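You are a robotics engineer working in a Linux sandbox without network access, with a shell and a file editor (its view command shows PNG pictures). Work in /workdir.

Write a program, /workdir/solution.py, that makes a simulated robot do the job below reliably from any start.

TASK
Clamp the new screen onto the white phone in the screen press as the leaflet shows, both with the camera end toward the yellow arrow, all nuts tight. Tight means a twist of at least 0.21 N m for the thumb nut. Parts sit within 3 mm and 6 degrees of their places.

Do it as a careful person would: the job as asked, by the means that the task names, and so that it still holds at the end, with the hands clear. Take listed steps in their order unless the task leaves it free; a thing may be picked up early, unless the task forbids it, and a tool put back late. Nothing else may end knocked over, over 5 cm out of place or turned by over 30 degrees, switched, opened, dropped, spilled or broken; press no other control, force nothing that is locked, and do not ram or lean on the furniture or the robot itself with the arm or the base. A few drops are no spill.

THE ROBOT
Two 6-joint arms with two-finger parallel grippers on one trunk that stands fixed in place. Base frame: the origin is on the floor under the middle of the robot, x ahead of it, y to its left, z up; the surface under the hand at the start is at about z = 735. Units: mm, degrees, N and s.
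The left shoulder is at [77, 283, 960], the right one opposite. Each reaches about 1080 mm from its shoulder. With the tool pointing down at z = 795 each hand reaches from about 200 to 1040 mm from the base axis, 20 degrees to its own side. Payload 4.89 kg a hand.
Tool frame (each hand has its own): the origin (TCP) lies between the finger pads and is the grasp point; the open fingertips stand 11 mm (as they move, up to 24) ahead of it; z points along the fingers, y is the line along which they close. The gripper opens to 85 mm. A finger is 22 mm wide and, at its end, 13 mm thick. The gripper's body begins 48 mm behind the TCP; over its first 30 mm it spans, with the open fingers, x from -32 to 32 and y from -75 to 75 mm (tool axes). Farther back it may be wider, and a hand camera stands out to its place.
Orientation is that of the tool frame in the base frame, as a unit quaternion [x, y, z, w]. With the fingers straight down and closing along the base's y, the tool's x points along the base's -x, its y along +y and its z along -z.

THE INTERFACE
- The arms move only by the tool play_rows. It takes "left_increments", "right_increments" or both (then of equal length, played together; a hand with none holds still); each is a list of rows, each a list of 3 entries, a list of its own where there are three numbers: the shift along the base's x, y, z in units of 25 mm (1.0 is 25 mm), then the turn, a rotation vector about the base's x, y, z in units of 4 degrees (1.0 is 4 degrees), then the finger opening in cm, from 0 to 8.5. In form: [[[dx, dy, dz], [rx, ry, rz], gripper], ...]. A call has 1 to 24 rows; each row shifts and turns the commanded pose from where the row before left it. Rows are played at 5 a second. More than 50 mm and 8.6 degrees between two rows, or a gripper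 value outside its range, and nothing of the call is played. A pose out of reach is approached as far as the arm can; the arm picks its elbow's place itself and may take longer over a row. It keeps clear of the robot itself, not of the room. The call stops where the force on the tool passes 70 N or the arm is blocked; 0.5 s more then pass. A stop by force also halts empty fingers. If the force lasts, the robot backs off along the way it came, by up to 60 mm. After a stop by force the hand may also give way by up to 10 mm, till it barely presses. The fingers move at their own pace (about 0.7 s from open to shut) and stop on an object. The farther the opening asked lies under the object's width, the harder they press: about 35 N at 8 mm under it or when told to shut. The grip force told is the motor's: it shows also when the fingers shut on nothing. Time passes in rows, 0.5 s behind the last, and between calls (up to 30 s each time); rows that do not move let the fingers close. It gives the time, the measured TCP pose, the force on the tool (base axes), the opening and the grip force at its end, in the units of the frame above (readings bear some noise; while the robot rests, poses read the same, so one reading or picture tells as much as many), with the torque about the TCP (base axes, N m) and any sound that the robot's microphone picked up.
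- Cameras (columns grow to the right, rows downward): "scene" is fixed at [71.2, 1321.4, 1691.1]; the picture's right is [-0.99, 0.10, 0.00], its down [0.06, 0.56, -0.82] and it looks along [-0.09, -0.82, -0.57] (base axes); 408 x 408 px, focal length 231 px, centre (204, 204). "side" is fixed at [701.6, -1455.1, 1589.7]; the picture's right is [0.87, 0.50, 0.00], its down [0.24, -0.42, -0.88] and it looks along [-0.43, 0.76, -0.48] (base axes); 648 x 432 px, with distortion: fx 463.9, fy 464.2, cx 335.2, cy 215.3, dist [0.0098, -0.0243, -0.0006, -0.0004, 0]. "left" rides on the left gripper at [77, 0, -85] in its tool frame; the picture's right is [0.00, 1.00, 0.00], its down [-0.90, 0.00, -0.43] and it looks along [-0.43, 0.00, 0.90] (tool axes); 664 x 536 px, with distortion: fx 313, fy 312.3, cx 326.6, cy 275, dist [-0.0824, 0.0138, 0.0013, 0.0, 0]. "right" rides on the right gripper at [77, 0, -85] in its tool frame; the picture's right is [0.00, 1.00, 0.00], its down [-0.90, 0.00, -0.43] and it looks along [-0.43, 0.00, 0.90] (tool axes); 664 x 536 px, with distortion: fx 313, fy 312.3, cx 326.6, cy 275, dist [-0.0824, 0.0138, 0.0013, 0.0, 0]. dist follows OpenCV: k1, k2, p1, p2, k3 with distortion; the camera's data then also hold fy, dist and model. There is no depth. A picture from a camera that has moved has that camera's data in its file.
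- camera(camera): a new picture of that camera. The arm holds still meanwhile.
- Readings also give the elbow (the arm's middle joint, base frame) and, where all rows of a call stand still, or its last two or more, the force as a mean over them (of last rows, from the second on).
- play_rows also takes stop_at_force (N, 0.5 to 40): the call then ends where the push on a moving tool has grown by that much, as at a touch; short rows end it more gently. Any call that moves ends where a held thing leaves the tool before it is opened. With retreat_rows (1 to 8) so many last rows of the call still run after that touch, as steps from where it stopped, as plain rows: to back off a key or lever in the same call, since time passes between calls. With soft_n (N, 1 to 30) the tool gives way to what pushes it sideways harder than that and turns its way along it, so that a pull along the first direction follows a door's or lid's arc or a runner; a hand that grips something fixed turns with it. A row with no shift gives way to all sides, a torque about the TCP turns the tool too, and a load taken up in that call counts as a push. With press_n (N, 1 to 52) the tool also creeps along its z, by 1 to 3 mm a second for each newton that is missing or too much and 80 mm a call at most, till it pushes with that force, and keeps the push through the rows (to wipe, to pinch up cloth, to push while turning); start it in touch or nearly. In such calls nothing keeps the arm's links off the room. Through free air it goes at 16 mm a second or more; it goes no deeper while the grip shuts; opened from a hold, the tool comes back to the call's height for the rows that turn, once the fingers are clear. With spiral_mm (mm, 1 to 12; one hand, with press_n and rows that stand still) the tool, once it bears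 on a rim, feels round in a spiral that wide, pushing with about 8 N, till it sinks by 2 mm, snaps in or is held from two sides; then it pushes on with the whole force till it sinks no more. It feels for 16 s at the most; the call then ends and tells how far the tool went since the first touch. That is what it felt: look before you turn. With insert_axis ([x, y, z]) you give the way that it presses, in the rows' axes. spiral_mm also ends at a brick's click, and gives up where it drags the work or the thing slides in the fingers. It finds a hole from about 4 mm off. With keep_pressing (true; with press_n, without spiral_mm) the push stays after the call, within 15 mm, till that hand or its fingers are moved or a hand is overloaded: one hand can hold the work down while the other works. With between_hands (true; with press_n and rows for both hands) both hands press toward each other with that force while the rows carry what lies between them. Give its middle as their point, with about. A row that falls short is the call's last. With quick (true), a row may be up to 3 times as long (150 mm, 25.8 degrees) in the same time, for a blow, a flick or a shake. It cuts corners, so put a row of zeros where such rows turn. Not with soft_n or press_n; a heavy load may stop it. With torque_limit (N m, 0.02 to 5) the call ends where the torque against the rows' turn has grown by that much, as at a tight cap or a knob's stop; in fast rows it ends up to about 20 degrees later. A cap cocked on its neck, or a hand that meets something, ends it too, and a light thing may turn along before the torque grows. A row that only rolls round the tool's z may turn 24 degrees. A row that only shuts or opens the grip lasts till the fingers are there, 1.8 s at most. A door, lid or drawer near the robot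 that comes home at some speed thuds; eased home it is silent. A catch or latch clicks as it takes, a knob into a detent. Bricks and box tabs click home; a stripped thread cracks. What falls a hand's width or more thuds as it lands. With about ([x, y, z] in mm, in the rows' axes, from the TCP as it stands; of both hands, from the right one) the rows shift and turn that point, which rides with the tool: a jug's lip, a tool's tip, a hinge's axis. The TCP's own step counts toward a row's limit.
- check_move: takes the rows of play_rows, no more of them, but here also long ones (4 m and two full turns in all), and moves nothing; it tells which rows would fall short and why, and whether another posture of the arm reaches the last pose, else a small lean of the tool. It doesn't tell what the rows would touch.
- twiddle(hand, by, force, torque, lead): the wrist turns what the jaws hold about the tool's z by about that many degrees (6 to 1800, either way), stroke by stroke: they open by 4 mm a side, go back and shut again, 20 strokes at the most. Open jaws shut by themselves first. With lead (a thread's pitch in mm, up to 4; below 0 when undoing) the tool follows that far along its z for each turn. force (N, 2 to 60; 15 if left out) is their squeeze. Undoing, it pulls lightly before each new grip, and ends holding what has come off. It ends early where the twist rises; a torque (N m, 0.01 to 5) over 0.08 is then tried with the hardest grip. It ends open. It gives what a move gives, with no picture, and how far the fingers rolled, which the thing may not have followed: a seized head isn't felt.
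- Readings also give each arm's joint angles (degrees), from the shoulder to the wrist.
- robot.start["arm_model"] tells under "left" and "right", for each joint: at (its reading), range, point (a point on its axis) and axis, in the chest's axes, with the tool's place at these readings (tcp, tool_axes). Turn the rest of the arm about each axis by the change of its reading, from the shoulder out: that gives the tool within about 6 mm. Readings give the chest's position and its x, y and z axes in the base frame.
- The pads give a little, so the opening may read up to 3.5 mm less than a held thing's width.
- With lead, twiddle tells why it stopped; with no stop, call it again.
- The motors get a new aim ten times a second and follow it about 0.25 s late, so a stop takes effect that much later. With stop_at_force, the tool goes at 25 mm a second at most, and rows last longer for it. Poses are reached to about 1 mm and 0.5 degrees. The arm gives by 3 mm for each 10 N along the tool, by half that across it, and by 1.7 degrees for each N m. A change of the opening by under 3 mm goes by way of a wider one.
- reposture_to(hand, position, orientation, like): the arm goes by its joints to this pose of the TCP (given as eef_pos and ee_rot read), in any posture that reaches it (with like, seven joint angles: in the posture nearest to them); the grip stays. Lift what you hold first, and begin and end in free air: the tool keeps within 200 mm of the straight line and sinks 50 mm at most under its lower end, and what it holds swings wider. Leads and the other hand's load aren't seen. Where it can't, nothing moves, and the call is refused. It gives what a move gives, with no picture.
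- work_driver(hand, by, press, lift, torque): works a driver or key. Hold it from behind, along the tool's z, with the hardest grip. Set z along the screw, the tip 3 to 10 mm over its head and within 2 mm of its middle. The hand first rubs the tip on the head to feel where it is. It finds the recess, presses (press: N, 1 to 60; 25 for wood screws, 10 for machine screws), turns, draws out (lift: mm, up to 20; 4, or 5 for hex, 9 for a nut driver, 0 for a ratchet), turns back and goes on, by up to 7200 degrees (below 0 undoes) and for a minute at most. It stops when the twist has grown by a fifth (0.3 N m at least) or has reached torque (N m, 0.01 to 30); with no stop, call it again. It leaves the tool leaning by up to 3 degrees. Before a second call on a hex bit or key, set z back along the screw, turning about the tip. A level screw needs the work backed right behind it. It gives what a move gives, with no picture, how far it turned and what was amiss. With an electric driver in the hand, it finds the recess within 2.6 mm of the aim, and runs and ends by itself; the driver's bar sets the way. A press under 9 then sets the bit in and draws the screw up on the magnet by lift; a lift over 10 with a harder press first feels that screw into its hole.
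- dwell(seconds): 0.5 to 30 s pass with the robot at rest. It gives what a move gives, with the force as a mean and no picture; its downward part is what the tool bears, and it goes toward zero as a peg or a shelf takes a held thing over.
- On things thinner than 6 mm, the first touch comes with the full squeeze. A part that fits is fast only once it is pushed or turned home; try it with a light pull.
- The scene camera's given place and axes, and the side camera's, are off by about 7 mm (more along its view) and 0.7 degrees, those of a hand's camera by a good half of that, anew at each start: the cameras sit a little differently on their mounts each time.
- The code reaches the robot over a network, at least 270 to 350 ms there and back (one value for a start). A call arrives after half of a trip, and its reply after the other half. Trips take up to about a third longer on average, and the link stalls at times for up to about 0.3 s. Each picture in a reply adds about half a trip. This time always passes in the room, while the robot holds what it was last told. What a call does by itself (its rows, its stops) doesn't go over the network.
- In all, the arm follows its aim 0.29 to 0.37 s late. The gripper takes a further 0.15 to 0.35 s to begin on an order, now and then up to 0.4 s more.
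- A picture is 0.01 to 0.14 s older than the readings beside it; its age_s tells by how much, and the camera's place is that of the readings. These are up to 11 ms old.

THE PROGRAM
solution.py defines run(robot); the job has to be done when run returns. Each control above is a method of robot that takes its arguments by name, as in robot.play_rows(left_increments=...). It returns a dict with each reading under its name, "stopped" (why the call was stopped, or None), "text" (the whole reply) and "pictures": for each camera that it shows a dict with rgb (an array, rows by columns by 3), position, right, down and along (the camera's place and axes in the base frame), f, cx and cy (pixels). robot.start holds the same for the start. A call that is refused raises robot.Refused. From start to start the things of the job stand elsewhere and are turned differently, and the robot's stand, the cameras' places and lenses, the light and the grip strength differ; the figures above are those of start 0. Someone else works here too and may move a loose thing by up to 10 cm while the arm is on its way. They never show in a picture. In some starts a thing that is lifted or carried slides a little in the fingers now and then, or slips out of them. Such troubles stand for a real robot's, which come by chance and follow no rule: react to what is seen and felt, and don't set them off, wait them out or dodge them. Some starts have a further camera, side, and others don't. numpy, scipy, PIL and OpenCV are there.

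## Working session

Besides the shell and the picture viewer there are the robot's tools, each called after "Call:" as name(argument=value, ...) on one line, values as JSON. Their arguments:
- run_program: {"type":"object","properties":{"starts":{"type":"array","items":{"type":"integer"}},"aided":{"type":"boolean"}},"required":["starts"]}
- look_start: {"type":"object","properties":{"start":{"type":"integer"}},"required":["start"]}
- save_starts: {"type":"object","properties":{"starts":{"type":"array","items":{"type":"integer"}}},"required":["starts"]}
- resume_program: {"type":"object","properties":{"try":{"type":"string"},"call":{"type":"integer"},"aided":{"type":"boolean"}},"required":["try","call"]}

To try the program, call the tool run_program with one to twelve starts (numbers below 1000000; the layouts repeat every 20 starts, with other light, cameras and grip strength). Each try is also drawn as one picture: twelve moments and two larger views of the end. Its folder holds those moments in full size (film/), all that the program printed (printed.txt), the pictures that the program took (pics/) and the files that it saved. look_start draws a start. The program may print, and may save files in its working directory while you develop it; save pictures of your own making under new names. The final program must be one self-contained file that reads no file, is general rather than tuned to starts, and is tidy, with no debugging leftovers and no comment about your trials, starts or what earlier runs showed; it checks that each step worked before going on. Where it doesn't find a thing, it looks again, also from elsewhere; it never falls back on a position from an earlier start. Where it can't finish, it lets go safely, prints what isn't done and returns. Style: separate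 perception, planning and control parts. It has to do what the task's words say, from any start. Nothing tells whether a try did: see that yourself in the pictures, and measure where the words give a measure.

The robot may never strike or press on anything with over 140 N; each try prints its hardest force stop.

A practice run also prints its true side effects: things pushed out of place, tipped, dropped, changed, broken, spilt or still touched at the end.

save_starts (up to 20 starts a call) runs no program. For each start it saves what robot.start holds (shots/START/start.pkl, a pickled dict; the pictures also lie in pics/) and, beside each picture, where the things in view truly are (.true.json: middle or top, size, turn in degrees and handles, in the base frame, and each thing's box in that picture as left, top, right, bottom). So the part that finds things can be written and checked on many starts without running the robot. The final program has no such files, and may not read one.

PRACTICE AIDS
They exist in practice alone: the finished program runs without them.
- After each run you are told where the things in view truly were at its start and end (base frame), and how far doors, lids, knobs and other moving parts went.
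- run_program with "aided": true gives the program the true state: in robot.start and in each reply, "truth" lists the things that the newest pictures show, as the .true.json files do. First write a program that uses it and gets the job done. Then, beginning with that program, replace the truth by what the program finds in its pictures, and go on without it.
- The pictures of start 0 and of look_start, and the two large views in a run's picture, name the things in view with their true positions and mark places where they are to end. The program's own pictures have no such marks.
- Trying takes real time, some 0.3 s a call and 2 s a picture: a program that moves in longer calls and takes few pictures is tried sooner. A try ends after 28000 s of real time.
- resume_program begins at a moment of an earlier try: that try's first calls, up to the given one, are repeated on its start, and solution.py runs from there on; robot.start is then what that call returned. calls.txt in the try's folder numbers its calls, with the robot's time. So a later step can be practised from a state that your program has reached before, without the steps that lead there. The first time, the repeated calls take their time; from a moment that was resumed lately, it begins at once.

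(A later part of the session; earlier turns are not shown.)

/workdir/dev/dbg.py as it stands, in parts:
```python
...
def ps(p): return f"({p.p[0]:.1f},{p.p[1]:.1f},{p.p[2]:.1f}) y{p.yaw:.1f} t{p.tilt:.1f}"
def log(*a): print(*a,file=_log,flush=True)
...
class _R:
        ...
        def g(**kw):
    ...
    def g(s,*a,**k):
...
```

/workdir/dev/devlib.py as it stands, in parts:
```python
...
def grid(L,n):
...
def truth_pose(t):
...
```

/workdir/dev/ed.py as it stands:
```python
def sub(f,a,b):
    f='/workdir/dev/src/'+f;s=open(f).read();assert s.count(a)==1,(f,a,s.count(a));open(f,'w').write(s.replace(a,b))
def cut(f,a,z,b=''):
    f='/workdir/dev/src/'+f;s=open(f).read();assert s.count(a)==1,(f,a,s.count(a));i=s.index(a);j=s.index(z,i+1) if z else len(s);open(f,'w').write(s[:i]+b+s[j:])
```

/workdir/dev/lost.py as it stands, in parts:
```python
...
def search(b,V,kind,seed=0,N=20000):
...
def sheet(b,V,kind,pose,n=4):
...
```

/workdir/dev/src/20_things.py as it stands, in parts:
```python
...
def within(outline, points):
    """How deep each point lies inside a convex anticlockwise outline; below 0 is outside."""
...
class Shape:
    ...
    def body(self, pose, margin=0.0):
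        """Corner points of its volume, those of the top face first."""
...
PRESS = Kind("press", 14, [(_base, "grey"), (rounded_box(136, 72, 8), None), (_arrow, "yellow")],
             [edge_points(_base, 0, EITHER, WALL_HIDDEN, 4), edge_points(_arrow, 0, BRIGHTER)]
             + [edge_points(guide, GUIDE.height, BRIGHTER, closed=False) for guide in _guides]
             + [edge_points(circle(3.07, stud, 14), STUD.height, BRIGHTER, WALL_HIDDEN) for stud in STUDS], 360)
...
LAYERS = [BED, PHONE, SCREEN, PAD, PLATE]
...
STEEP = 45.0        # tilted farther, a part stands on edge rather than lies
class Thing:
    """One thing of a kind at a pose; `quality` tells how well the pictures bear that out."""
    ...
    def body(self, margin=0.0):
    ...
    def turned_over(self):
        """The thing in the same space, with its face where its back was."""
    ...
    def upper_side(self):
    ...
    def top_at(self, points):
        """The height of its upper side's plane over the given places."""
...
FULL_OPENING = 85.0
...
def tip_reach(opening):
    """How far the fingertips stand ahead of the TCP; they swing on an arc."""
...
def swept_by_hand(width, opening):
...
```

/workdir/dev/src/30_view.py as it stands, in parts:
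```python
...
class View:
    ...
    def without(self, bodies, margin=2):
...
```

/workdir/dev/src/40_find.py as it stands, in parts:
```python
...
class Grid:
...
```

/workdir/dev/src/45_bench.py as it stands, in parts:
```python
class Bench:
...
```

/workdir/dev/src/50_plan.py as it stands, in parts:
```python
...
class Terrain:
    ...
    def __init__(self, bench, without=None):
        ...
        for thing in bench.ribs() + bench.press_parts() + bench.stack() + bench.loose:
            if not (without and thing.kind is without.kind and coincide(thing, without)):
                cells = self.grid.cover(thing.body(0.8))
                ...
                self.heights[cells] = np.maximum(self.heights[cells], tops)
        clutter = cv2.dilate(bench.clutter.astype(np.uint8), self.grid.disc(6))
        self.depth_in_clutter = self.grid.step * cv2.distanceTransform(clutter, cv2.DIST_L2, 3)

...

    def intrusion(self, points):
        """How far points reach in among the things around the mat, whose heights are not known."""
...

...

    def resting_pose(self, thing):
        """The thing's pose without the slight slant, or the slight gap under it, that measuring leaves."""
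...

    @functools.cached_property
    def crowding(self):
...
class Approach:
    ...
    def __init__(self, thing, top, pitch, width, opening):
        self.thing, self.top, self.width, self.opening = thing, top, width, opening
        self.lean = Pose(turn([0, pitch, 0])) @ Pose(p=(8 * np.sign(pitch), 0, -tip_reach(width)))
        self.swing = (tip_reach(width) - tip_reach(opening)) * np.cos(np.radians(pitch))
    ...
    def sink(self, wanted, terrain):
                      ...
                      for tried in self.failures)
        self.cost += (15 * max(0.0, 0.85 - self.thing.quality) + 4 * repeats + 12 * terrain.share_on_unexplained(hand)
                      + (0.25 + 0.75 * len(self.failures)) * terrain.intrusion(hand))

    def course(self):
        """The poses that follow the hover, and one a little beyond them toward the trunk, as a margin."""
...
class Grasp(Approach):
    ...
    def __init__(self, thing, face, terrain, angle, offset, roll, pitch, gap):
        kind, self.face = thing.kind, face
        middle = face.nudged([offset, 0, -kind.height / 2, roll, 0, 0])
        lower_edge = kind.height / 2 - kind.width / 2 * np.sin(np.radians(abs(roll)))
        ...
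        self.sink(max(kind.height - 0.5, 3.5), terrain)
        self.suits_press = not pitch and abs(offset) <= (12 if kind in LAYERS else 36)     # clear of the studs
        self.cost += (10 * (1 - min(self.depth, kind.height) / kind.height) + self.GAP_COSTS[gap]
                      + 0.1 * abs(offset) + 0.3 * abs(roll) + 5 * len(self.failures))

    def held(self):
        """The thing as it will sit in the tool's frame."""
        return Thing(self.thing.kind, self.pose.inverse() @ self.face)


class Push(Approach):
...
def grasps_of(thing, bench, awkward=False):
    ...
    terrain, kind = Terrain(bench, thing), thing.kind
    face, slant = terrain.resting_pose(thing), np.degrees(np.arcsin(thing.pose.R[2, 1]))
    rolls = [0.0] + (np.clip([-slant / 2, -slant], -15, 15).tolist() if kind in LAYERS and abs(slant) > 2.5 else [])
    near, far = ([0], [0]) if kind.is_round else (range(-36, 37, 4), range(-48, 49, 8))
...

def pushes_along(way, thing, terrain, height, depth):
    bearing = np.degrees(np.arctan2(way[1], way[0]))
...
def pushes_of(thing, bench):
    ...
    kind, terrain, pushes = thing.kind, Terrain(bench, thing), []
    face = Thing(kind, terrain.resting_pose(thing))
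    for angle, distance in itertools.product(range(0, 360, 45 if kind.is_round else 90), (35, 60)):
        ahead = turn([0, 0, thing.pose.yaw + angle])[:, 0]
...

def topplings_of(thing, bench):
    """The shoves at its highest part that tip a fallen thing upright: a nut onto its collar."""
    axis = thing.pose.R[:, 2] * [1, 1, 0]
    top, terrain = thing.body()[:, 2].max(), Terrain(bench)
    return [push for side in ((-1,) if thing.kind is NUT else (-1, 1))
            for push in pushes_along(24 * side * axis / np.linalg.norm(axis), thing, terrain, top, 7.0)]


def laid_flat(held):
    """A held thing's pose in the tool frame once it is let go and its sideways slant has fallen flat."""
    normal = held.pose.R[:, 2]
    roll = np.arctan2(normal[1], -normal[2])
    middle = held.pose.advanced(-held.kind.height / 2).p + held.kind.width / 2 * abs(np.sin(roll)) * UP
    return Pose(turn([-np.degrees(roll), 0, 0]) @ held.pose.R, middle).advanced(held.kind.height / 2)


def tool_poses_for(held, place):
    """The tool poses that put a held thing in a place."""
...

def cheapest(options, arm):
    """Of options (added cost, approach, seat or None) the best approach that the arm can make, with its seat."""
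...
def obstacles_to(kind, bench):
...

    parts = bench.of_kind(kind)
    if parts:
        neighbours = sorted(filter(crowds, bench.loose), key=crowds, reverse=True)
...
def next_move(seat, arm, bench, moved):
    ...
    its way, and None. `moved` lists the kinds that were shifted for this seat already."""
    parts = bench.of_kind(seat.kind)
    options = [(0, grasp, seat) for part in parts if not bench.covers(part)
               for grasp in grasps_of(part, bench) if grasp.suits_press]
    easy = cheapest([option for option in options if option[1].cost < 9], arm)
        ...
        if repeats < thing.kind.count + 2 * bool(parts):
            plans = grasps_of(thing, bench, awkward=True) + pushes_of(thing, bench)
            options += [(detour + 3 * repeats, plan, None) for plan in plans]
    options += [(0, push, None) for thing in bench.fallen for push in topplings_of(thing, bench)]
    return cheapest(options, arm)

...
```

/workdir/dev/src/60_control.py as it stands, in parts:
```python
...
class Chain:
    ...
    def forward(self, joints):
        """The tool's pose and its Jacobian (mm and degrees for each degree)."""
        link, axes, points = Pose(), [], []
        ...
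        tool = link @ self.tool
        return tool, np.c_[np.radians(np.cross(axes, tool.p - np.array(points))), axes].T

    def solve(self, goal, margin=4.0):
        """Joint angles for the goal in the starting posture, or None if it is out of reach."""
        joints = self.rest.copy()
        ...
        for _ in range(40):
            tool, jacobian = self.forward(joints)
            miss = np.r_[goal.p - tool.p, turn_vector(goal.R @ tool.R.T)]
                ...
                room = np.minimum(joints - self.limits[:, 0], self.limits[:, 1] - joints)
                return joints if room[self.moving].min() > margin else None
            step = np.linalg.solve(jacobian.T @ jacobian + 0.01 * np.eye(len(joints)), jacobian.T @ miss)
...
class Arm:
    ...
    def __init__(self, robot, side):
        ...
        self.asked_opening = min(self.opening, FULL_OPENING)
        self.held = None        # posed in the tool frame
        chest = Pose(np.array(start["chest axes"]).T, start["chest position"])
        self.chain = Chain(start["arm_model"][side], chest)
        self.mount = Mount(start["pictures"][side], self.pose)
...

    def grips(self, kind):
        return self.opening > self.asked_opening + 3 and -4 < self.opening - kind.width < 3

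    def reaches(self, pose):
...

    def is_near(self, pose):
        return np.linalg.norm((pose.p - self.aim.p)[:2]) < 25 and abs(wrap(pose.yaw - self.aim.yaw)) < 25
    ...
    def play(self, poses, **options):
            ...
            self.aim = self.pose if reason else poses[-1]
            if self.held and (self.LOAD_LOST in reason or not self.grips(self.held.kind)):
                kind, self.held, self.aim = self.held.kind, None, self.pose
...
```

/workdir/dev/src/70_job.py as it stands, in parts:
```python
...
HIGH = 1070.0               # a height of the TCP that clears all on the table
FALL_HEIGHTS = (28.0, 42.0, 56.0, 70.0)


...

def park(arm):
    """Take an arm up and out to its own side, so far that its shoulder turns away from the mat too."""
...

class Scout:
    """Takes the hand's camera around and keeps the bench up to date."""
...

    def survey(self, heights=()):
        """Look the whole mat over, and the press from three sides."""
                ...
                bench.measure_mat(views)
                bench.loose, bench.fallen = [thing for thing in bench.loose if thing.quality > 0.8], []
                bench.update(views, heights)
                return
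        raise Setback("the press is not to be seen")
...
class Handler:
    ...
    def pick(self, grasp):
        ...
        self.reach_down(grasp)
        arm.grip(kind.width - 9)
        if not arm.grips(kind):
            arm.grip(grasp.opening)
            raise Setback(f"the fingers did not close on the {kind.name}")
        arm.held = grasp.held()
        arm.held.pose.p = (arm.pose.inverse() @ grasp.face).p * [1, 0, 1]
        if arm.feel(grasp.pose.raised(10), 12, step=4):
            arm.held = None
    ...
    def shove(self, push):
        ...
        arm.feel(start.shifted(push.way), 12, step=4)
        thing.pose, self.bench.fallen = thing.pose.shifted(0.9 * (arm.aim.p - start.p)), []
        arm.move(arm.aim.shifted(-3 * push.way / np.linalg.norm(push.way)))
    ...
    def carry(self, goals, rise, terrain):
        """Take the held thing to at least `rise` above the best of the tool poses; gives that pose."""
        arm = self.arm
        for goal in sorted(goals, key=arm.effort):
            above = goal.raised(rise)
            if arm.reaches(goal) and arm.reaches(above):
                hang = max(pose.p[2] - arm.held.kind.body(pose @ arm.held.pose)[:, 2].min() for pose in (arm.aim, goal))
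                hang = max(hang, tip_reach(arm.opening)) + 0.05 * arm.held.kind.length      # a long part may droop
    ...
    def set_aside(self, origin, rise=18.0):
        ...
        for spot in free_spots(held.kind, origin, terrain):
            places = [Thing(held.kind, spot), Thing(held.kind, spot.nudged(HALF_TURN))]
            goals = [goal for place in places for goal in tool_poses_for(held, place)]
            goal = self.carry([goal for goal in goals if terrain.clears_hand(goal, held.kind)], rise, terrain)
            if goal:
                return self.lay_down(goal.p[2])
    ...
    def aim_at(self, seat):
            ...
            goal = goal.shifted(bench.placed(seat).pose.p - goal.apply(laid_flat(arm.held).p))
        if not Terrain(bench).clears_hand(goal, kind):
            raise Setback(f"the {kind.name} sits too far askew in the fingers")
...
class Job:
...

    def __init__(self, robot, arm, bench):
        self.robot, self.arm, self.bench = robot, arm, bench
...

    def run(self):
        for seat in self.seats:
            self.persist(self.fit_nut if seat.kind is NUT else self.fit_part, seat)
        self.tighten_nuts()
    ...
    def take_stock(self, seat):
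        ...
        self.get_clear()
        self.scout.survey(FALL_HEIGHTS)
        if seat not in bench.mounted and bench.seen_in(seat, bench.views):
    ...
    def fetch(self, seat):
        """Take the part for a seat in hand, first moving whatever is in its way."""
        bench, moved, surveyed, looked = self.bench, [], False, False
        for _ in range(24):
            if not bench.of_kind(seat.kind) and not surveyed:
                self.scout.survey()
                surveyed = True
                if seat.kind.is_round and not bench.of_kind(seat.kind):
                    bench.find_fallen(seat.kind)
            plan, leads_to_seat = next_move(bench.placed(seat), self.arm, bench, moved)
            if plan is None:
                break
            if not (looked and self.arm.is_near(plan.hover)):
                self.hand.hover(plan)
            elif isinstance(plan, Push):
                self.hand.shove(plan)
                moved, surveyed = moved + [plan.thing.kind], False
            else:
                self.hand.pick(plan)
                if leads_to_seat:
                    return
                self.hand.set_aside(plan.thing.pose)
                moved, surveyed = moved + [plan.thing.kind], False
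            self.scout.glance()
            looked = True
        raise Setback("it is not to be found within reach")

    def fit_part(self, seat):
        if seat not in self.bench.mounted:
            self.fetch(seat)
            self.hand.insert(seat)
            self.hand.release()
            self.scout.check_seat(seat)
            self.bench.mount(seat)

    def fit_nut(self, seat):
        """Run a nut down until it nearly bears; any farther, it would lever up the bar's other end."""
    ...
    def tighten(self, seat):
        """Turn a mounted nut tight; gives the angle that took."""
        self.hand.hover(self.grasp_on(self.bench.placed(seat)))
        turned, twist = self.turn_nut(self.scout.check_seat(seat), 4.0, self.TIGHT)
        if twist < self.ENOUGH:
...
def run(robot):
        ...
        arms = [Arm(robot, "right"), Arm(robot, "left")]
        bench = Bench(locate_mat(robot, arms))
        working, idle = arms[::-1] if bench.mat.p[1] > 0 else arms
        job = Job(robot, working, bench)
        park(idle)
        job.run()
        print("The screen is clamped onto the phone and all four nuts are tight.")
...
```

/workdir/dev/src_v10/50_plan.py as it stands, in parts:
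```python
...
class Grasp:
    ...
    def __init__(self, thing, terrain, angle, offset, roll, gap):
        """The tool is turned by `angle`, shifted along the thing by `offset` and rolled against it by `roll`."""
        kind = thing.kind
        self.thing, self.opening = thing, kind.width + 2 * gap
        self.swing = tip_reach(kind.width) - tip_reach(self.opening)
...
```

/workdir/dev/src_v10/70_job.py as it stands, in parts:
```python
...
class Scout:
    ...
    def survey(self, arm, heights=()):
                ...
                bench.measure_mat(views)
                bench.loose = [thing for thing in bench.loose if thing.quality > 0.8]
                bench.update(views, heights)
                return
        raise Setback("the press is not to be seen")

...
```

```bash
cd /workdir/dev; cat > /tmp/e2.py <<'EOF'
import sys; sys.path.insert(0,'/workdir/dev')
from ed import *
P='50_plan.py'
sub(P,'''            if not (without and thing.kind is without.kind and coincide(thing, without)):''',
'''            if not (thing is without or without and thing.kind is without.kind and coincide(thing, without)):''')
sub(P,'''        clutter = cv2.dilate(bench.clutter''','''        self.near_heights = cv2.dilate(self.heights, self.grid.disc(3))
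        clutter = cv2.dilate(bench.clutter''')
sub(P,'''    def intrusion(self, points):''','''    def near_miss(self, points):
        """How far the points stand below things that they pass closely."""
        return np.clip((lookup(self.grid.cells(points), self.near_heights) - points[:, 2]).max(), 0, 6)

    def intrusion(self, points):''')
cut(P,'''    def resting_pose(self''','''    @functools.cached_property''','''    def resting(self, thing):
        """The thing, upper side as its face, without the slight slant or gap under it that measuring leaves."""
        pose = thing.upper_side if thing.pose.tilt > 2.5 else thing.upper_side.levelled()
        cells = self.grid.cover(thing.body())
        underside = Thing(thing.kind, pose).top_at(self.grid.points[cells]) - thing.kind.height
        gap = (underside - self.heights[cells]).min(initial=np.inf)
        return Thing(thing.kind, pose.raised(-gap) if 0 < gap < 3 else pose)

''')
sub(P,'''        self.cost += (15 * max(0.0, 0.85 - self.thing.quality) + 4 * repeats + 12 * terrain.share_on_unexplained(hand)
                      + (0.25 + 0.75 * len(self.failures)) * terrain.intrusion(hand))
''','''        self.cost += (15 * max(0.0, 0.85 - self.thing.quality) + 4 * repeats + 12 * terrain.share_on_unexplained(hand)
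                      + (0.25 + 0.75 * len(self.failures)) * terrain.intrusion(hand)
                      + 0.4 * terrain.near_miss(hand + (wanted - self.depth) * UP))
''')
sub(P,'''        self.suits_press = not pitch and abs(offset) <= (12 if kind in LAYERS else 36)     # clear of the studs
        self.cost += (10 * (1 - min(self.depth, kind.height) / kind.height) + self.GAP_COSTS[gap]
                      + 0.1 * abs(offset) + 0.3 * abs(roll) + 5 * len(self.failures))

    def held(self):
        """The thing as it will sit in the tool's frame."""
        return Thing(self.thing.kind, self.pose.inverse() @ self.face)
''','''        self.face = Thing(kind, face).turned_over().pose if thing.is_face_down else face
        between_studs = not pitch and abs(offset) <= (12 if kind in LAYERS else 36)
        self.suits_press = between_studs and not thing.is_face_down
        self.cost += (10 * (1 - min(self.depth, kind.height) / kind.height) + self.GAP_COSTS[gap]
                      + 0.1 * abs(offset) + 0.3 * abs(roll) + 5 * len(self.failures)
                      + 15 * (thing.is_face_down and not can_be_tipped(self.held())))


class Pinch(Approach):
    """Taking a flat thing that stands on edge by its two faces. The fingers come in along `line`, the z axis of
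    a frame in the thing's middle plane."""

    def __init__(self, thing, terrain, line):
        track = line.apply(np.arange(-80, 20)[:, None] * UP)
        inside = within(thing.kind.outline, thing.pose.inverse().apply(track)) > 0
        super().__init__(thing, Pose(line.R, track[inside.argmax()]), 0, thing.kind.height, thing.kind.height + 20)
        self.sink(14.0, terrain)
        self.holds = inside.any() and self.depth > 8
        self.cost += 0.1 * line.tilt + 0.1 * np.linalg.norm(line.p - thing.middle) + 0.5 * (14 - self.depth)
''')
sub(P,'''        kind, self.face = thing.kind, face
''','''        kind = thing.kind
''')
sub(P,'''        self.thing, self.top, self.width, self.opening = thing, top, width, opening
''','''        self.thing, self.face, self.top, self.width, self.opening = thing, thing.pose, top, width, opening
''')
sub(P,'''    def course(self):''','''    def held(self):
        """The thing as it will sit in the tool's frame."""
        return Thing(self.thing.kind, self.pose.inverse() @ self.face)

    def course(self):''')
sub(P,'''    face, slant = terrain.resting_pose(thing), np.degrees(np.arcsin(thing.pose.R[2, 1]))
''','''    face, slant = terrain.resting(thing).pose, np.degrees(np.arcsin(thing.upper_side.R[2, 1]))
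''')
sub(P,'''def pushes_along(way''','''def pinches_of(thing, bench):
    terrain, pinches = Terrain(bench, thing), []
    for angle, offset, side in itertools.product(range(0, 360, 30), (0, 30, -30), (90, -90)):
        line = Pose(thing.pose.R @ turn(angle * UP) @ turn([side, 0, 0]), thing.middle)
        if line.R[2, 2] < 0 and line.tilt < 55:
            pinches.append(Pinch(thing, terrain, line.nudged([offset, 0, 0, 0, 0, 0])))
            pinches[-1].cost += 2 * bool(angle % 90)
    return [pinch for pinch in pinches if pinch.holds]


def pushes_along(way''')
sub(P,'''    face = Thing(kind, terrain.resting_pose(thing))
''','''    face = terrain.resting(thing)
''')
cut(P,'''def topplings_of(thing''','''def laid_flat''','''def topplings_of(thing, bench):
    """The shoves at its highest part that tip a thing on edge over, so that it lies face up."""
    axis = thing.pose.R[:, 2] * [1, 1, 0]
    top, terrain = thing.body()[:, 2].max(), Terrain(bench, thing)
    return [push for side in ((-1,) if thing.kind.back else (-1, 1))
            for push in pushes_along(24 * side * axis / np.linalg.norm(axis), thing, terrain, top, 7.0)]


def ways_to_shift(thing, bench):
    if thing.pose.tilt <= STEEP:
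        return grasps_of(thing, bench, awkward=True) + pushes_of(thing, bench)
    if thing.kind.is_round:
        return topplings_of(thing, bench)
    return pinches_of(thing, bench) + (topplings_of(thing, bench) if thing.pose.tilt > 75 else [])


''')
sub(P,'''def cheapest(options, arm):''','''def lean_to_lay_flat(held):
    """How far the tool would have to lean for a held thing to lie flat and face up."""
    return np.degrees(np.arccos(np.clip(-held.pose.R[2, 2], -1, 1)))


def can_be_tipped(held):
    """Whether a thing that cannot be laid face up reaches far enough ahead to be stood on edge and let fall."""
    lean, normal = lean_to_lay_flat(held), held.pose.R[:, 2]
    ahead = held.middle @ (UP - normal[2] * normal)
    return STEEP < lean < 120 or 120 <= lean < 155 and ahead > 0.25 * held.kind.length * np.sin(np.radians(lean))


def tipping_pose(held, place):
    """The tool pose that stands a held thing on its far edge, from where it falls face up into a place."""
    flat = place @ held.pose.inverse()
    ahead = flat.R[:, 2] * [1, 1, 0] / np.linalg.norm(flat.R[:2, 2])
    edge = place.p + ahead * ((held.kind.body(place) - place.p) @ ahead).max() - held.kind.height * UP
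    tipping = turn(np.cross(UP, ahead) * min(lean_to_lay_flat(held) - STEEP, 80))
    return Pose(tipping, edge) @ flat.shifted(-edge)


def open_hand(pose, width, extra):
    """The points of the hand at a tool pose, as it opens from a width."""
    return pose.advanced(tip_reach(width)).apply(swept_by_hand(width, min(width + extra, FULL_OPENING)))


def clears_hand(pose, width, terrain):
    """Whether the hand behind the fingertips, holding a part and then letting go, touches nothing."""
    hand = open_hand(pose, width, 9)
    return terrain.room_under(hand[(hand - pose.p) @ pose.R[:, 2] < tip_reach(width) - 12]) > 0


def poses_to_let_go(held, width, spot, terrain):
    """The tool poses at which a held thing can be left on a spot: face up, if the hold allows that."""
    places, poses = [spot, spot.nudged(HALF_TURN)], []
    if not can_be_tipped(held):
        held = held.turned_over() if lean_to_lay_flat(held) > 90 else held
        poses = [pose for place in places for pose in tool_poses_for(held, Thing(held.kind, place))]
        return [pose for pose in poses
                if clears_hand(pose, width, terrain) and not terrain.intrusion(open_hand(pose, width, 9))]
    for pose in (tipping_pose(held, place) for place in places):
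        arm_shadow = [pose.advanced(-back).at_height(spot.p[2]).p for back in (0, 80, 160, 240)]
        lack = max(0.0, -terrain.room_under(open_hand(pose, width, 25)))
        if lack < 25 and not terrain.intrusion(np.array(arm_shadow)):
            poses.append(pose.raised(lack))
    return poses


def cheapest(options, arm):''')
sub(P,'''    parts = bench.of_kind(kind)
    if parts:''','''    parts = bench.next_of_kind(kind)
    if parts:''')
sub(P,'''    parts = bench.of_kind(seat.kind)
    options = [(0, grasp, seat) for part in parts if not bench.covers(part)
''','''    parts = bench.next_of_kind(seat.kind)
    options = [(0, grasp, seat) for part in parts if not (part.is_overturned or bench.covers(part))
''')
sub(P,'''        between_studs = not pitch and abs(offset) <= (12 if kind in LAYERS else 36)
        self.suits_press = between_studs and not thing.is_face_down
''','''        self.suits_press = not pitch and abs(offset) <= (12 if kind in LAYERS else 36)     # clear of the studs
''')
sub(P,'''            plans = grasps_of(thing, bench, awkward=True) + pushes_of(thing, bench)
            options += [(detour + 3 * repeats, plan, None) for plan in plans]
    options += [(0, push, None) for thing in bench.fallen for push in topplings_of(thing, bench)]
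''','''            options += [(detour + 3 * repeats, plan, None) for plan in ways_to_shift(thing, bench)]
''')
C='60_control.py'
sub(C,'''        """The tool's pose and its Jacobian (mm and degrees for each degree)."""''','''        """The tool's pose, its Jacobian (mm and degrees for each degree) and the places of the joints."""''')
sub(C,'''np.array(points))), axes].T
''','''np.array(points))), axes].T, np.array(points)
''')
sub(C,'''        """Joint angles for the goal in the starting posture, or None if it is out of reach."""''',
'''        """Joint angles for the goal in the starting posture; None if it is out of reach or brings the wrist low."""''')
sub(C,'tool, jacobian = self.forward(joints)','tool, jacobian, places = self.forward(joints)')
sub(C,'''                return joints if room[self.moving].min() > margin else None''','''                wrist_is_high = places[-3:-1, 2].min() > goal.p[2] + 60
                return joints if room[self.moving].min() > margin and wrist_is_high else None''')
sub(C,'''        self.held = None        # posed in the tool frame
''','''        self.held = None        # posed in the tool frame
        self.held_width = 0.0
''')
sub(C,'''    def grips(self, kind):
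        return self.opening > self.asked_opening + 3 and -4 < self.opening - kind.width < 3
''','''    def grips(self, width):
        return -4 < self.opening - width < 3
''')
sub(C,'not self.grips(self.held.kind)','not self.grips(self.held_width)')
sub(C,'''    def is_near(self, pose):''','''    def commands(self, thing):
        """Whether the arm gets over a thing with reach to spare."""
        outward = (thing.middle - self.chain.points[0]) * [1, 1, 0]
        heading, beyond = np.degrees(np.arctan2(outward[1], outward[0])), 40 * outward / np.linalg.norm(outward)
        return self.reaches(Pose(downward(heading), thing.middle + beyond).raised(HOVER_HEIGHT + 20))

    def is_near(self, pose):''')
J='70_job.py'
sub(J,'FALL_HEIGHTS = (28.0, 42.0, 56.0, 70.0)\n','')
cut(J,'def park(arm):','class Scout','''def stations(arm):
    """An arm's pose beside the mat, and the one so far out that its shoulder is turned away from the mat too."""
    side = np.sign(arm.chain.points[0, 1])
    return Pose(downward(0), (480, 600 * side, HIGH)), Pose(downward(90 * side), (100, 880 * side, HIGH))


def park(arm):
    raised = Pose(downward(0), (np.clip(arm.aim.p[0], 450, 600), arm.aim.p[1], max(arm.aim.p[2], 890)))
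    arm.move(raised, raised.at_height(HIGH), *stations(arm))


''')
sub(J,'def survey(self, heights=()):','def survey(self):')
sub(J,'''                bench.loose, bench.fallen = [thing for thing in bench.loose if thing.quality > 0.8], []
                bench.update(views, heights)
''','''                bench.loose = [thing for thing in bench.loose if thing.quality > 0.8]
                bench.update(views)
                bench.find_lost()
''')
sub(J,'''        arm.grip(kind.width - 9)
        if not arm.grips(kind):''','''        arm.grip(max(grasp.width - 9, 0.0))
        if not arm.grips(grasp.width):''')
sub(J,'''        arm.held = grasp.held()
        arm.held.pose.p = (arm.pose.inverse() @ grasp.face).p * [1, 0, 1]
''','''        held = Thing(kind, Pose(grasp.held().pose.R, arm.pose.inverse().apply(grasp.face.p)))
        arm.held, arm.held_width = Thing(kind, held.pose.shifted(held.middle * [0, -1, 0])), grasp.width
''')
sub(J,'''        thing.pose, self.bench.fallen = thing.pose.shifted(0.9 * (arm.aim.p - start.p)), []''','''        thing.pose = thing.pose.shifted(0.9 * (arm.aim.p - start.p))''')
sub(J,'''        arm = self.arm
        width, arm.held = arm.held.kind.width, None
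        arm.grip(width + 9)
        self.rise()
''','''        """Let go and rise; a thing that is to tip over gets room for that first."""
        arm = self.arm
        tipping, arm.held = can_be_tipped(arm.held), None
        arm.grip(min(arm.held_width + (25 if tipping else 9), FULL_OPENING))
        if tipping:
            arm.move(arm.aim.advanced(-60), step=8)
        self.rise()
''')
sub(J,'''            places = [Thing(held.kind, spot), Thing(held.kind, spot.nudged(HALF_TURN))]
            goals = [goal for place in places for goal in tool_poses_for(held, place)]
            goal = self.carry([goal for goal in goals if terrain.clears_hand(goal, held.kind)], rise, terrain)
''','''            goal = self.carry(poses_to_let_go(held, self.arm.held_width, spot, terrain), rise, terrain)
''')
sub(J,'if not Terrain(bench).clears_hand(goal, kind):','if not clears_hand(goal, kind.width, Terrain(bench)):')
cut(J,'''    def __init__(self, robot, arm, bench):''','''    def run(self):''','''    def __init__(self, robot, arms, bench):
        self.robot, self.bench, self.seats = robot, bench, seats()
        self.employ(*(arms[::-1] if bench.mat.p[1] > 0 else arms))

    def employ(self, arm, idle):
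        self.arm, self.idle = arm, idle
        self.scout, self.hand = Scout(arm, self.bench), Handler(arm, self.bench)

    def choose_arm(self, *groups):
        """Change arms if only the idle one commands a thing of a group; the earlier groups decide."""
        working, idle = ([any(map(arm.commands, things)) for things in groups] for arm in (self.arm, self.idle))
        if idle > working:
            park(self.arm)
            self.employ(self.idle, self.arm)
            self.arm.move(stations(self.arm)[0])
            self.scout.survey()

''')
sub(J,'''    def run(self):
        for seat in self.seats:''','''    def run(self):
        park(self.idle)
        for seat in self.seats:''')
sub(J,'self.scout.survey(FALL_HEIGHTS)','self.scout.survey()')
cut(J,'''        bench, moved, surveyed, looked =''','''    def fit_part''','''        bench, moved, surveyed, looked = self.bench, [], False, False
        for _ in range(24):
            if not bench.of_kind(seat.kind) and not surveyed:
                self.scout.survey()
                surveyed = True
            wanted = [thing for part in bench.next_of_kind(seat.kind) for thing in uppermost(part, bench)]
            self.choose_arm(wanted, [bench.placed(seat)])
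            plan, leads_to_seat = next_move(bench.placed(seat), self.arm, bench, moved)
            if plan is None:
                break
            if not (looked and self.arm.is_near(plan.hover)):
                self.hand.hover(plan)
                self.scout.glance()
                looked = True
            elif leads_to_seat:
                return self.hand.pick(plan)
            else:
                self.shift(plan)
                moved, surveyed, looked = moved + [plan.thing.kind], plan.thing.is_overturned, False
        raise Setback("it is not to be found within reach")

    def shift(self, plan):
        """Move a thing elsewhere or turn it face up, and see how it lies then."""
        if isinstance(plan, Push):
            self.hand.shove(plan)
        else:
            self.hand.pick(plan)
            self.hand.set_aside(plan.thing.pose)
        if plan.thing.is_overturned:
            self.scout.survey()
        else:
            self.scout.glance()

''')
sub(J,'''        """Turn a mounted nut tight; gives the angle that took."""
''','''        """Turn a mounted nut tight; gives the angle that took."""
        self.choose_arm([self.bench.placed(seat)])
''')
sub(J,'''        bench = Bench(locate_mat(robot, arms))
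        working, idle = arms[::-1] if bench.mat.p[1] > 0 else arms
        job = Job(robot, working, bench)
        park(idle)
''','''        job = Job(robot, arms, Bench(locate_mat(robot, arms)))
''')
EOF
python /tmp/e2.py; sed -i "s/^_wrap(Bench,'find_fallen'.*/_wrap(Bench,'checked',lambda s,r,t:log(f'  silhouette {t.kind.name} {ps(s.press.inverse()@t.pose)} down={t.is_face_down} q{t.quality:.2f} ->',r and f'{ps(r.pose)} down={r.is_face_down} q{r.quality:.2f}'))\n_wrap(Job,'employ',lambda s,r,a,i:log('ARM',a.side))/" dbg.py; bash build.sh dbg.py; awk 'length>120{print FILENAME": "FNR}' src/*.py; cat t30.py | head -30; cat layouts.py | head -30
```

```text
from t24 import *
def gs(g): return f'{type(g).__name__} {g.thing.kind.name} h{g.pose.heading:.0f} {g.held().pose.p[0] if isinstance(g,Grasp) else g.way} tilt{g.pose.tilt:.0f} g{(g.opening-g.width)/2:.1f} d{g.depth:.1f} c{g.cost:.1f}'
if __name__=='__main__':
    b,V=bench_from('012_start106',range(17,24),2,FALL_HEIGHTS);b.update([lv('012_start106',24)])
    arm=Arm(FakeRobot(6),'right');arm.aim=arm.aim.at_height(860)
    t=b.of_kind(SCREEN)[0]
    t0=time.time();G=grasps_of(t,b,True);P=pushes_of(t,b);print(time.time()-t0,len(G),len(P))
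    for g in sorted(G,key=lambda g:g.cost)[:8]+sorted(P,key=lambda g:g.cost)[:8]:print(gs(g))
    t0=time.time();g,s=next_move(b.placed(seats()[2]),arm,b,[]);print('->',gs(g),s,time.time()-t0)
    for run in '013_start3','013_start5':
        b,V=bench_from(run,range(23,30))
        for k in NUT,BUFFER:
            t0=time.time();b.find_fallen(k)
            for t in b.fallen: print(k.name,ps(t.pose),t.pose.R[:,2],t.quality,time.time()-t0,[gs(g) for g in sorted(topplings_of(t,b),key=lambda g:g.cost)[:2]])
import json,glob,numpy as np,cv2
col={'cross bar':(0,128,255),'new screen':(255,255,255),'pressure plate':(170,170,170),'red rubber bed':(0,0,255),'rubber buffer':(0,0,0),'screen press base':(60,60,60),'thumb nut':(0,200,230),'white phone body':(100,200,100),'yellow rubber pad':(0,255,255),'address label':(200,200,255)}
tiles=[]
for s in range(20):
    T={}
    for f in glob.glob(f'shots/{s}/pics/*.true.json'):
        for t in json.load(open(f))['things']:
            T[(t['name'],tuple(t['centre']))]=t
    b=[t for t in T.values() if t['name']=='screen press base'][0]
    k=0.72
    im=np.full((350,470,3),(160,110,60),np.uint8)
    def P(x,y): return (int(235-(y-b['centre'][1])*k),int(250-(x-b['centre'][0])*k))
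    for t in sorted(T.values(),key=lambda t:t['centre'][2] if t['name']!='screen press base' else 0):
        a=np.radians(t['yaw']);u=np.array([np.cos(a),np.sin(a)]);v=np.array([-u[1],u[0]]);c=np.array(t['centre'][:2])
        w,l=t['size'][0]/2,t['size'][1]/2
        if t['name'] in('thumb nut','rubber buffer'):
            cv2.circle(im,P(*c),int(w*k),col[t['name']],-1)
        else:
            pts=np.array([P(*(c+i*w*u+j*l*v)) for i,j in[(1,1),(1,-1),(-1,-1),(-1,1)]])
            cv2.fillPoly(im,[pts],col.get(t['name'],(255,0,255)));cv2.polylines(im,[pts],True,(0,0,0),1)
            cv2.circle(im,P(*(c+v*l*0.8)),3,(255,0,255),-1)
        if t['tilt']>1 or t['foot_top_z'][0]>745: cv2.putText(im,f"{t['tilt']}/{t['centre'][2]:.0f}",P(*c),0,0.4,(255,0,0) if t['name']!='rubber buffer' else (255,255,255),1)
    cv2.putText(im,f"{s} {b['centre'][:2]} n={len(T)}",(5,15),0,0.5,(255,255,255),1)
    cv2.rectangle(im,(0,0),(469,349),(0,0,0),1)
    tiles.append(im)
cv2.imwrite('dev/layouts.png',np.vstack([np.hstack(tiles[i*4:i*4+4]) for i in range(5)]))
```

```bash
cd /workdir/dev; cat > t43.py <<'EOF'
from t24 import *
def gs(g): return f'{type(g).__name__} {g.thing.kind.name} h{g.pose.heading:.0f} {g.held().middle if not isinstance(g,Push) else g.way} tilt{g.pose.tilt:.0f} g{(g.opening-g.width)/2:.1f} d{g.depth:.1f} c{g.cost:.1f}'
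if __name__=='__main__':
  for s in range(20):
    T={}
    for f in glob.glob(f'/workdir/shots/{s}/pics/*.true.json'):
        for t in json.load(open(f))['things']:
            if t['name'] in NAMES: T[(t['name'],tuple(t['centre']))]=Thing(*truth_pose(t))
    arms=[Arm(FakeRobot(s),x) for x in('right','left')]
    pr=[t for t in T.values() if t.kind is PRESS][0]
    S=[Thing(x.kind,pr.pose@x.pose) for x in seats()]
    print(s,ps(pr.pose),[(a.side,[t.kind.name[:5] for t in T.values() if not a.commands(t)][:5],sum(not a.commands(x) for x in S)) for a in arms])
EOF
python t43.py
```

```text
0 (433.0,14.0,751.0) yaw 8.0 tilt 0.0 [('right', [], 0), ('left', [], 0)]
1 (420.0,-110.0,751.0) yaw 0.0 tilt 0.0 [('right', [], 0), ('left', ['thumb'], 0)]
2 (316.0,-23.0,751.0) yaw 2.0 tilt 0.0 [('right', [], 0), ('left', [], 0)]
3 (382.0,18.0,751.0) yaw -3.0 tilt 0.0 [('right', [], 0), ('left', [], 0)]
4 (395.0,-38.0,751.0) yaw -7.0 tilt 0.0 [('right', [], 0), ('left', [], 0)]
5 (377.0,-50.0,751.0) yaw 0.0 tilt 0.0 [('right', [], 0), ('left', ['press'], 0)]
6 (369.0,-75.0,751.0) yaw 3.0 tilt 0.0 [('right', [], 0), ('left', [], 0)]
7 (377.0,0.0,751.0) yaw 0.0 tilt 0.0 [('right', [], 0), ('left', [], 0)]
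8 (322.0,-13.0,751.0) yaw -176.0 tilt 0.0 [('right', [], 0), ('left', [], 0)]
9 (377.0,50.0,751.0) yaw 0.0 tilt 0.0 [('right', [], 0), ('left', [], 0)]
10 (412.0,-8.0,751.0) yaw 1.0 tilt 0.0 [('right', [], 0), ('left', ['press'], 0)]
11 (339.0,34.0,751.0) yaw 13.0 tilt 0.0 [('right', [], 0), ('left', [], 0)]
12 (427.0,0.0,751.0) yaw 0.0 tilt 0.0 [('right', [], 0), ('left', ['thumb'], 0)]
13 (390.0,-41.0,751.0) yaw -1.0 tilt 0.0 [('right', [], 0), ('left', [], 0)]
14 (332.0,-9.0,751.0) yaw 3.0 tilt 0.0 [('right', [], 0), ('left', [], 0)]
15 (327.0,0.0,751.0) yaw 0.0 tilt 0.0 [('right', [], 0), ('left', [], 0)]
16 (370.0,-36.0,751.0) yaw 5.0 tilt 0.0 [('right', [], 0), ('left', [], 0)]
17 (321.0,3.0,751.0) yaw 3.0 tilt 0.0 [('right', [], 0), ('left', [], 0)]
18 (325.0,58.0,751.0) yaw -178.0 tilt 0.0 [('right', ['buffe'], 0), ('left', [], 0)]
19 (627.0,0.0,751.0) yaw 0.0 tilt 0.0 [('right', ['red b'], 0), ('left', ['yello', 'press'], 0)]
```

```bash
cd /workdir/dev; for r in 013_start3 013_start4 013_start5 014_start3 015_start3 015_start7 015_start12; do echo $r $(ls ../runs/$r/v*.pkl | wc -l) $(find ../runs/$r -name 'v*.pkl' -size +100k | sort | sed 's/.*v0*//;s/.pkl//' | tr '\n' ' '); grep -n "fallen\|TRUTH" ../runs/$r/log.txt | cut -c1-200 | head -5; done; cat exp3.py; df -h /workdir | tail -1
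```

```text
013_start3 29 1 2 3 4 5 6 7 8 9 10 11 12 13 14 15 16 17 18 19 20 21 22 23 24 25 26 27 28 29
013_start4 29 1 2 3 4 5 6 7 8 9 10 11 12 13 14 15 16 17 18 19 20 21 22 23 24 25 26 27 28 29
013_start5 29 1 2 3 4 5 6 7 8 9 10 11 12 13 14 15 16 17 18 19 20 21 22 23 24 25 26 27 28 29
014_start3 74 1 2 3 4 5 6 7 8 9 10 11 12 13 14 15 16 17 18 19 20 21 22 23 24 25 26 27 28 29 30 31 32 33 34 35 36 37 38 39 40 41 42 43 44 45 46 47 48 49 50 51 52 53 54 55 56 57 58 59 60 61 62 63 64 65 66 67 68 69 70 71 72 73 74
015_start3 51 1 2 3 4 5 6 7 8 9 10 11 12 13 14 15 16 17 18 19 20 21 22 23 24 25 26 27 28 29 30 31 32 33 34 35 36 37 38 39 40 41 42 43 44 45 46 47 48 49 50 51
12:  fallen ['(449.4,-116.3,746.2) y10.0 t90.0 q0.74']
29:  fallen ['(471.3,-164.6,750.5) y0.0 t90.0 q0.93']
62:  fallen []
72:  fallen []
015_start7 27 1 2 3 4 5 6 7 8 9 10 11 12 13 14 15 16 17 18 19 20 21 22 23 24 25 26 27
12:  fallen ['(426.1,138.5,746.4) y170.0 t90.0 q0.76']
29:  fallen []
015_start12 53 1 2 3 4 5 6 7 8 9 10 11 12 13 14 15 16 17 18 19 20 21 22 23 24 25 26 27 28 29 30 31 32 33 34 35 36 37 38 39 40 41 42 43 44 45 46 47 48 49 50 51 52 53
12:  fallen ['(419.6,-182.0,746.1) y0.0 t90.0 q0.71']
41:  fallen ['(400.3,-209.4,750.4) y0.0 t90.0 q0.95']
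73:  fallen ['(410.0,-143.6,750.4) y-20.0 t90.0 q0.95']
102:  fallen []

def lay_on_side(job,kind,heading):
    arm,b=job.arm,job.bench
    def cands(t):
        T=Terrain(b,t);a=wrap(heading-t.pose.yaw);a=round(a/kind.symmetry)*kind.symmetry
        g=Grasp(t,T.resting_pose(t),T,a,0,0,-15,6.0);return [(0,g,None)] if g.holds else []
    g,_=cheapest([o for t in b.of_kind(kind) for o in cands(t)],arm)
    job.hand.hover(g);job.scout.glance()
    t=min(b.of_kind(kind),key=lambda u:np.linalg.norm(u.pose.p-g.thing.pose.p));g=cands(t)[0][1]
    job.hand.pick(g);job.hand.rise();T=Terrain(b);best=None
    for x in range(300,480,10):
        for y in range(-220,221,10):
            if abs(y-b.press.p[1])<135: continue
            R=downward(heading,57);c=arm.held.pose.advanced(-kind.height/2).p
            goal=Pose(R,np.array([x,y,b.level+kind.width/2+2])-R@c)
            d=np.linalg.norm(b.grid.points[...,:2]-(x,y),axis=-1)<38
            cost=T.crowding[d].mean()+.0002*abs(y)
            if (best is None or cost<best[0]) and T.clears_hand(goal,kind) and arm.reaches(goal): best=cost,goal
    goal=best[1];arm.move(arm.aim.at_height(890),Pose(arm.aim.R,(*goal.p[:2],890)),goal.raised(60),goal.raised(14))
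    arm.feel(goal.raised(-5),3);arm.held=None;arm.grip(kind.width+12);arm.move(arm.aim.raised(60),Pose(downward(0),arm.aim.raised(130).p));log('LAID',kind.name,ps(goal))
def topple(job,kind,wrong=False):
    arm,b=job.arm,job.bench
    job.scout.survey();b.find_fallen(kind)
    for t in b.fallen:
        if wrong: t.pose=t.pose.advanced(-kind.height)@Pose(turn([180,0,0]))
        p,_=cheapest([(0,p,None) for p in topplings_of(t,b)],arm)
        job.hand.hover(p);job.scout.glance();job.hand.shove(p);job.scout.glance();log('AFTER',_things(b));return t
def _jobrun(job):
    arm,b=job.arm,job.bench;job.scout.survey()
    for kind,heading,wrong in (BUFFER,0,False),(NUT,0,False),(BUFFER,20,False),(NUT,-20,False),(NUT,0,True):
        try:
            lay_on_side(job,kind,heading);t=topple(job,kind,wrong)
        except (Setback,TypeError,AttributeError) as e: log('fail',traceback.format_exc());job.get_clear()
    job.scout.survey()
    if t:
        nut=min(b.of_kind(NUT),key=lambda u:np.linalg.norm(u.pose.p-t.pose.p));log('UPSIDE',ps(nut.pose),nut.quality)
        if np.linalg.norm(nut.pose.p-t.pose.p)<35:
            nut=fit_pose(NUT,nut.pose.levelled().at_height(b.level+9),b.views,LEVEL);log('refit',ps(nut.pose),nut.quality)
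            b.loose=[u for u in b.loose if not coincide(u,nut)];nut.pose=nut.pose.raised(5);nut.quality=1;b.loose.append(nut)
            g=job.grasp_on(nut);job.hand.hover(g);job.hand.pick(g);seat=job.seats[-1]
            goal=job.hand.carry(tool_poses_for(arm.held,b.placed(seat)),22,Terrain(b));arm.look()
            arm.settle(goal.raised(15));job.hand.push_home(goal,7);arm.feel_for_hole();job.hand.push_home(goal,7)
            job.hand.screw(6,0.08);arm.look()
Job.run=_jobrun
/dev/vda        252G  6.9G   75G   9% /
```

```bash
cd /workdir/dev; cat > t44.py <<'EOF'
from t43 import *
from lost import have,sheet
import re
_c=Bench.checked
def checked(s,t):
    r=_c(s,t);print('   sil',t.kind.name,ps(t.pose),t.pose.R[:,2],f'q{t.quality:.2f}','->',r and f'{ps(r.pose)} q{r.quality:.2f}',flush=True);IM.extend(sheet(s,s.views,t.kind,t.pose));return r
Bench.checked=checked;IM=[]
if __name__=='__main__':
  for run in '015_start3','015_start7','015_start12':
    L=open(f'/workdir/runs/{run}/log.txt').read().split('\n')
    for i,l in enumerate(L):
        if 'fallen' in l:
            n=[int(m[1]) for k in L[:i] for m in [re.search(r'survey \w+ pic(\d+)',k)] if m][-1]
            print(run,n,l,[k for k in L[:i] if 'LAID' in k][-1])
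            b,V=bench_from(run,range(n-6,n+1));print('   missing',[k.name for k in b.missing()]);t0=time.time();b.find_lost();print('  ',round(time.time()-t0,1))
  cv2.imwrite('/tmp/a.png',grid(IM,8))
EOF
python t44.py
```

```text
015_start3 15   fallen ['(449.4,-116.3,746.2) y10.0 t90.0 q0.74'] LAID buffer (464.2,-120.0,754.3) y180.0 t57.0
   missing ['buffer']
   sil buffer (450.6,-117.8,746.6) yaw 96.8 tilt 87.6 [0.99 0.15 0.04] q0.39 -> None
   2.6
015_start3 25   fallen ['(471.3,-164.6,750.5) y0.0 t90.0 q0.93'] LAID thumb nut (479.3,-160.0,756.6) y180.0 t57.0
   missing ['thumb nut']
   sil thumb nut (470.9,-165.2,749.9) yaw -125.8 tilt 78.0 [ 0.97 -0.15 -0.21] q0.55 -> (470.9,-165.2,749.9) yaw -125.8 tilt 78.0 q0.60
   3.0
015_start3 36   fallen [] LAID thumb nut (387.6,-126.4,756.3) y160.0 t57.0
   missing []
   0.0
015_start3 44   fallen [] LAID thumb nut (409.1,-160.0,756.2) y180.0 t57.0
   missing []
   0.0
015_start7 15   fallen ['(426.1,138.5,746.4) y170.0 t90.0 q0.76'] LAID buffer (449.7,140.0,753.6) y180.0 t57.0
   missing ['screen', 'buffer']
   sil buffer (529.8,10.0,737.6) yaw -60.8 tilt 3.8 [ 0.07 -0.   -1.  ] q0.87 -> (529.1,10.0,749.5) yaw -60.8 tilt 3.8 q0.60
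   sil screen (555.9,0.6,744.1) yaw -179.7 tilt 2.3 [-0.02 -0.03  1.  ] q0.51 -> (555.9,0.6,744.1) yaw -179.7 tilt 2.3 q0.60
   9.4
015_start7 25   fallen [] LAID thumb nut (469.1,170.0,756.7) y180.0 t57.0
   missing ['screen']
   sil screen (555.4,0.6,744.9) yaw 0.7 tilt 0.7 [-0.01 -0.    1.  ] q0.62 -> (555.4,0.6,744.9) yaw 0.7 tilt 0.7 q0.60
   3.6
015_start12 15   fallen ['(419.6,-182.0,746.1) y0.0 t90.0 q0.71'] LAID buffer (430.2,-180.0,753.3) y180.0 t57.0
   missing ['cross bar', 'buffer']
   sil cross bar (412.4,199.0,746.7) yaw 0.3 tilt 6.4 [0.01 0.11 0.99] q0.25 -> None
   sil buffer (407.3,-183.8,747.5) yaw -87.6 tilt 86.3 [-1.   -0.06  0.06] q0.27 -> None
   5.1
015_start12 25   fallen ['(400.3,-209.4,750.4) y0.0 t90.0 q0.95'] LAID thumb nut (409.2,-210.0,756.1) y180.0 t57.0
   missing ['cross bar', 'thumb nut']
   sil thumb nut (400.0,-209.3,751.5) yaw -75.9 tilt 81.0 [0.97 0.17 0.16] q0.54 -> (400.0,-209.3,751.5) yaw -75.9 tilt 81.0 q0.60
   sil cross bar (410.4,190.9,746.0) yaw -10.9 tilt 10.0 [ 0.17  0.02 -0.98] q0.21 -> None
   7.7
015_start12 36   fallen ['(410.0,-143.6,750.4) y-20.0 t90.0 q0.95'] LAID thumb nut (417.6,-146.4,756.1) y160.0 t57.0
   missing ['cross bar', 'thumb nut']
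   sil thumb nut (410.3,-144.5,749.9) yaw -130.7 tilt 77.4 [ 0.92 -0.33 -0.22] q0.62 -> (410.3,-144.5,749.9) yaw -130.7 tilt 77.4 q0.60
   sil cross bar (413.4,198.6,742.3) yaw 179.8 tilt 38.3 [ 0.    0.62 -0.78] q0.19 -> None
   8.0
015_start12 46   fallen [] LAID thumb nut (359.6,-160.0,756.6) y180.0 t57.0
   missing ['cross bar']
   sil cross bar (412.8,198.4,748.4) yaw -2.2 tilt 9.3 [-0.02  0.16  0.99] q0.24 -> None
   2.7
```

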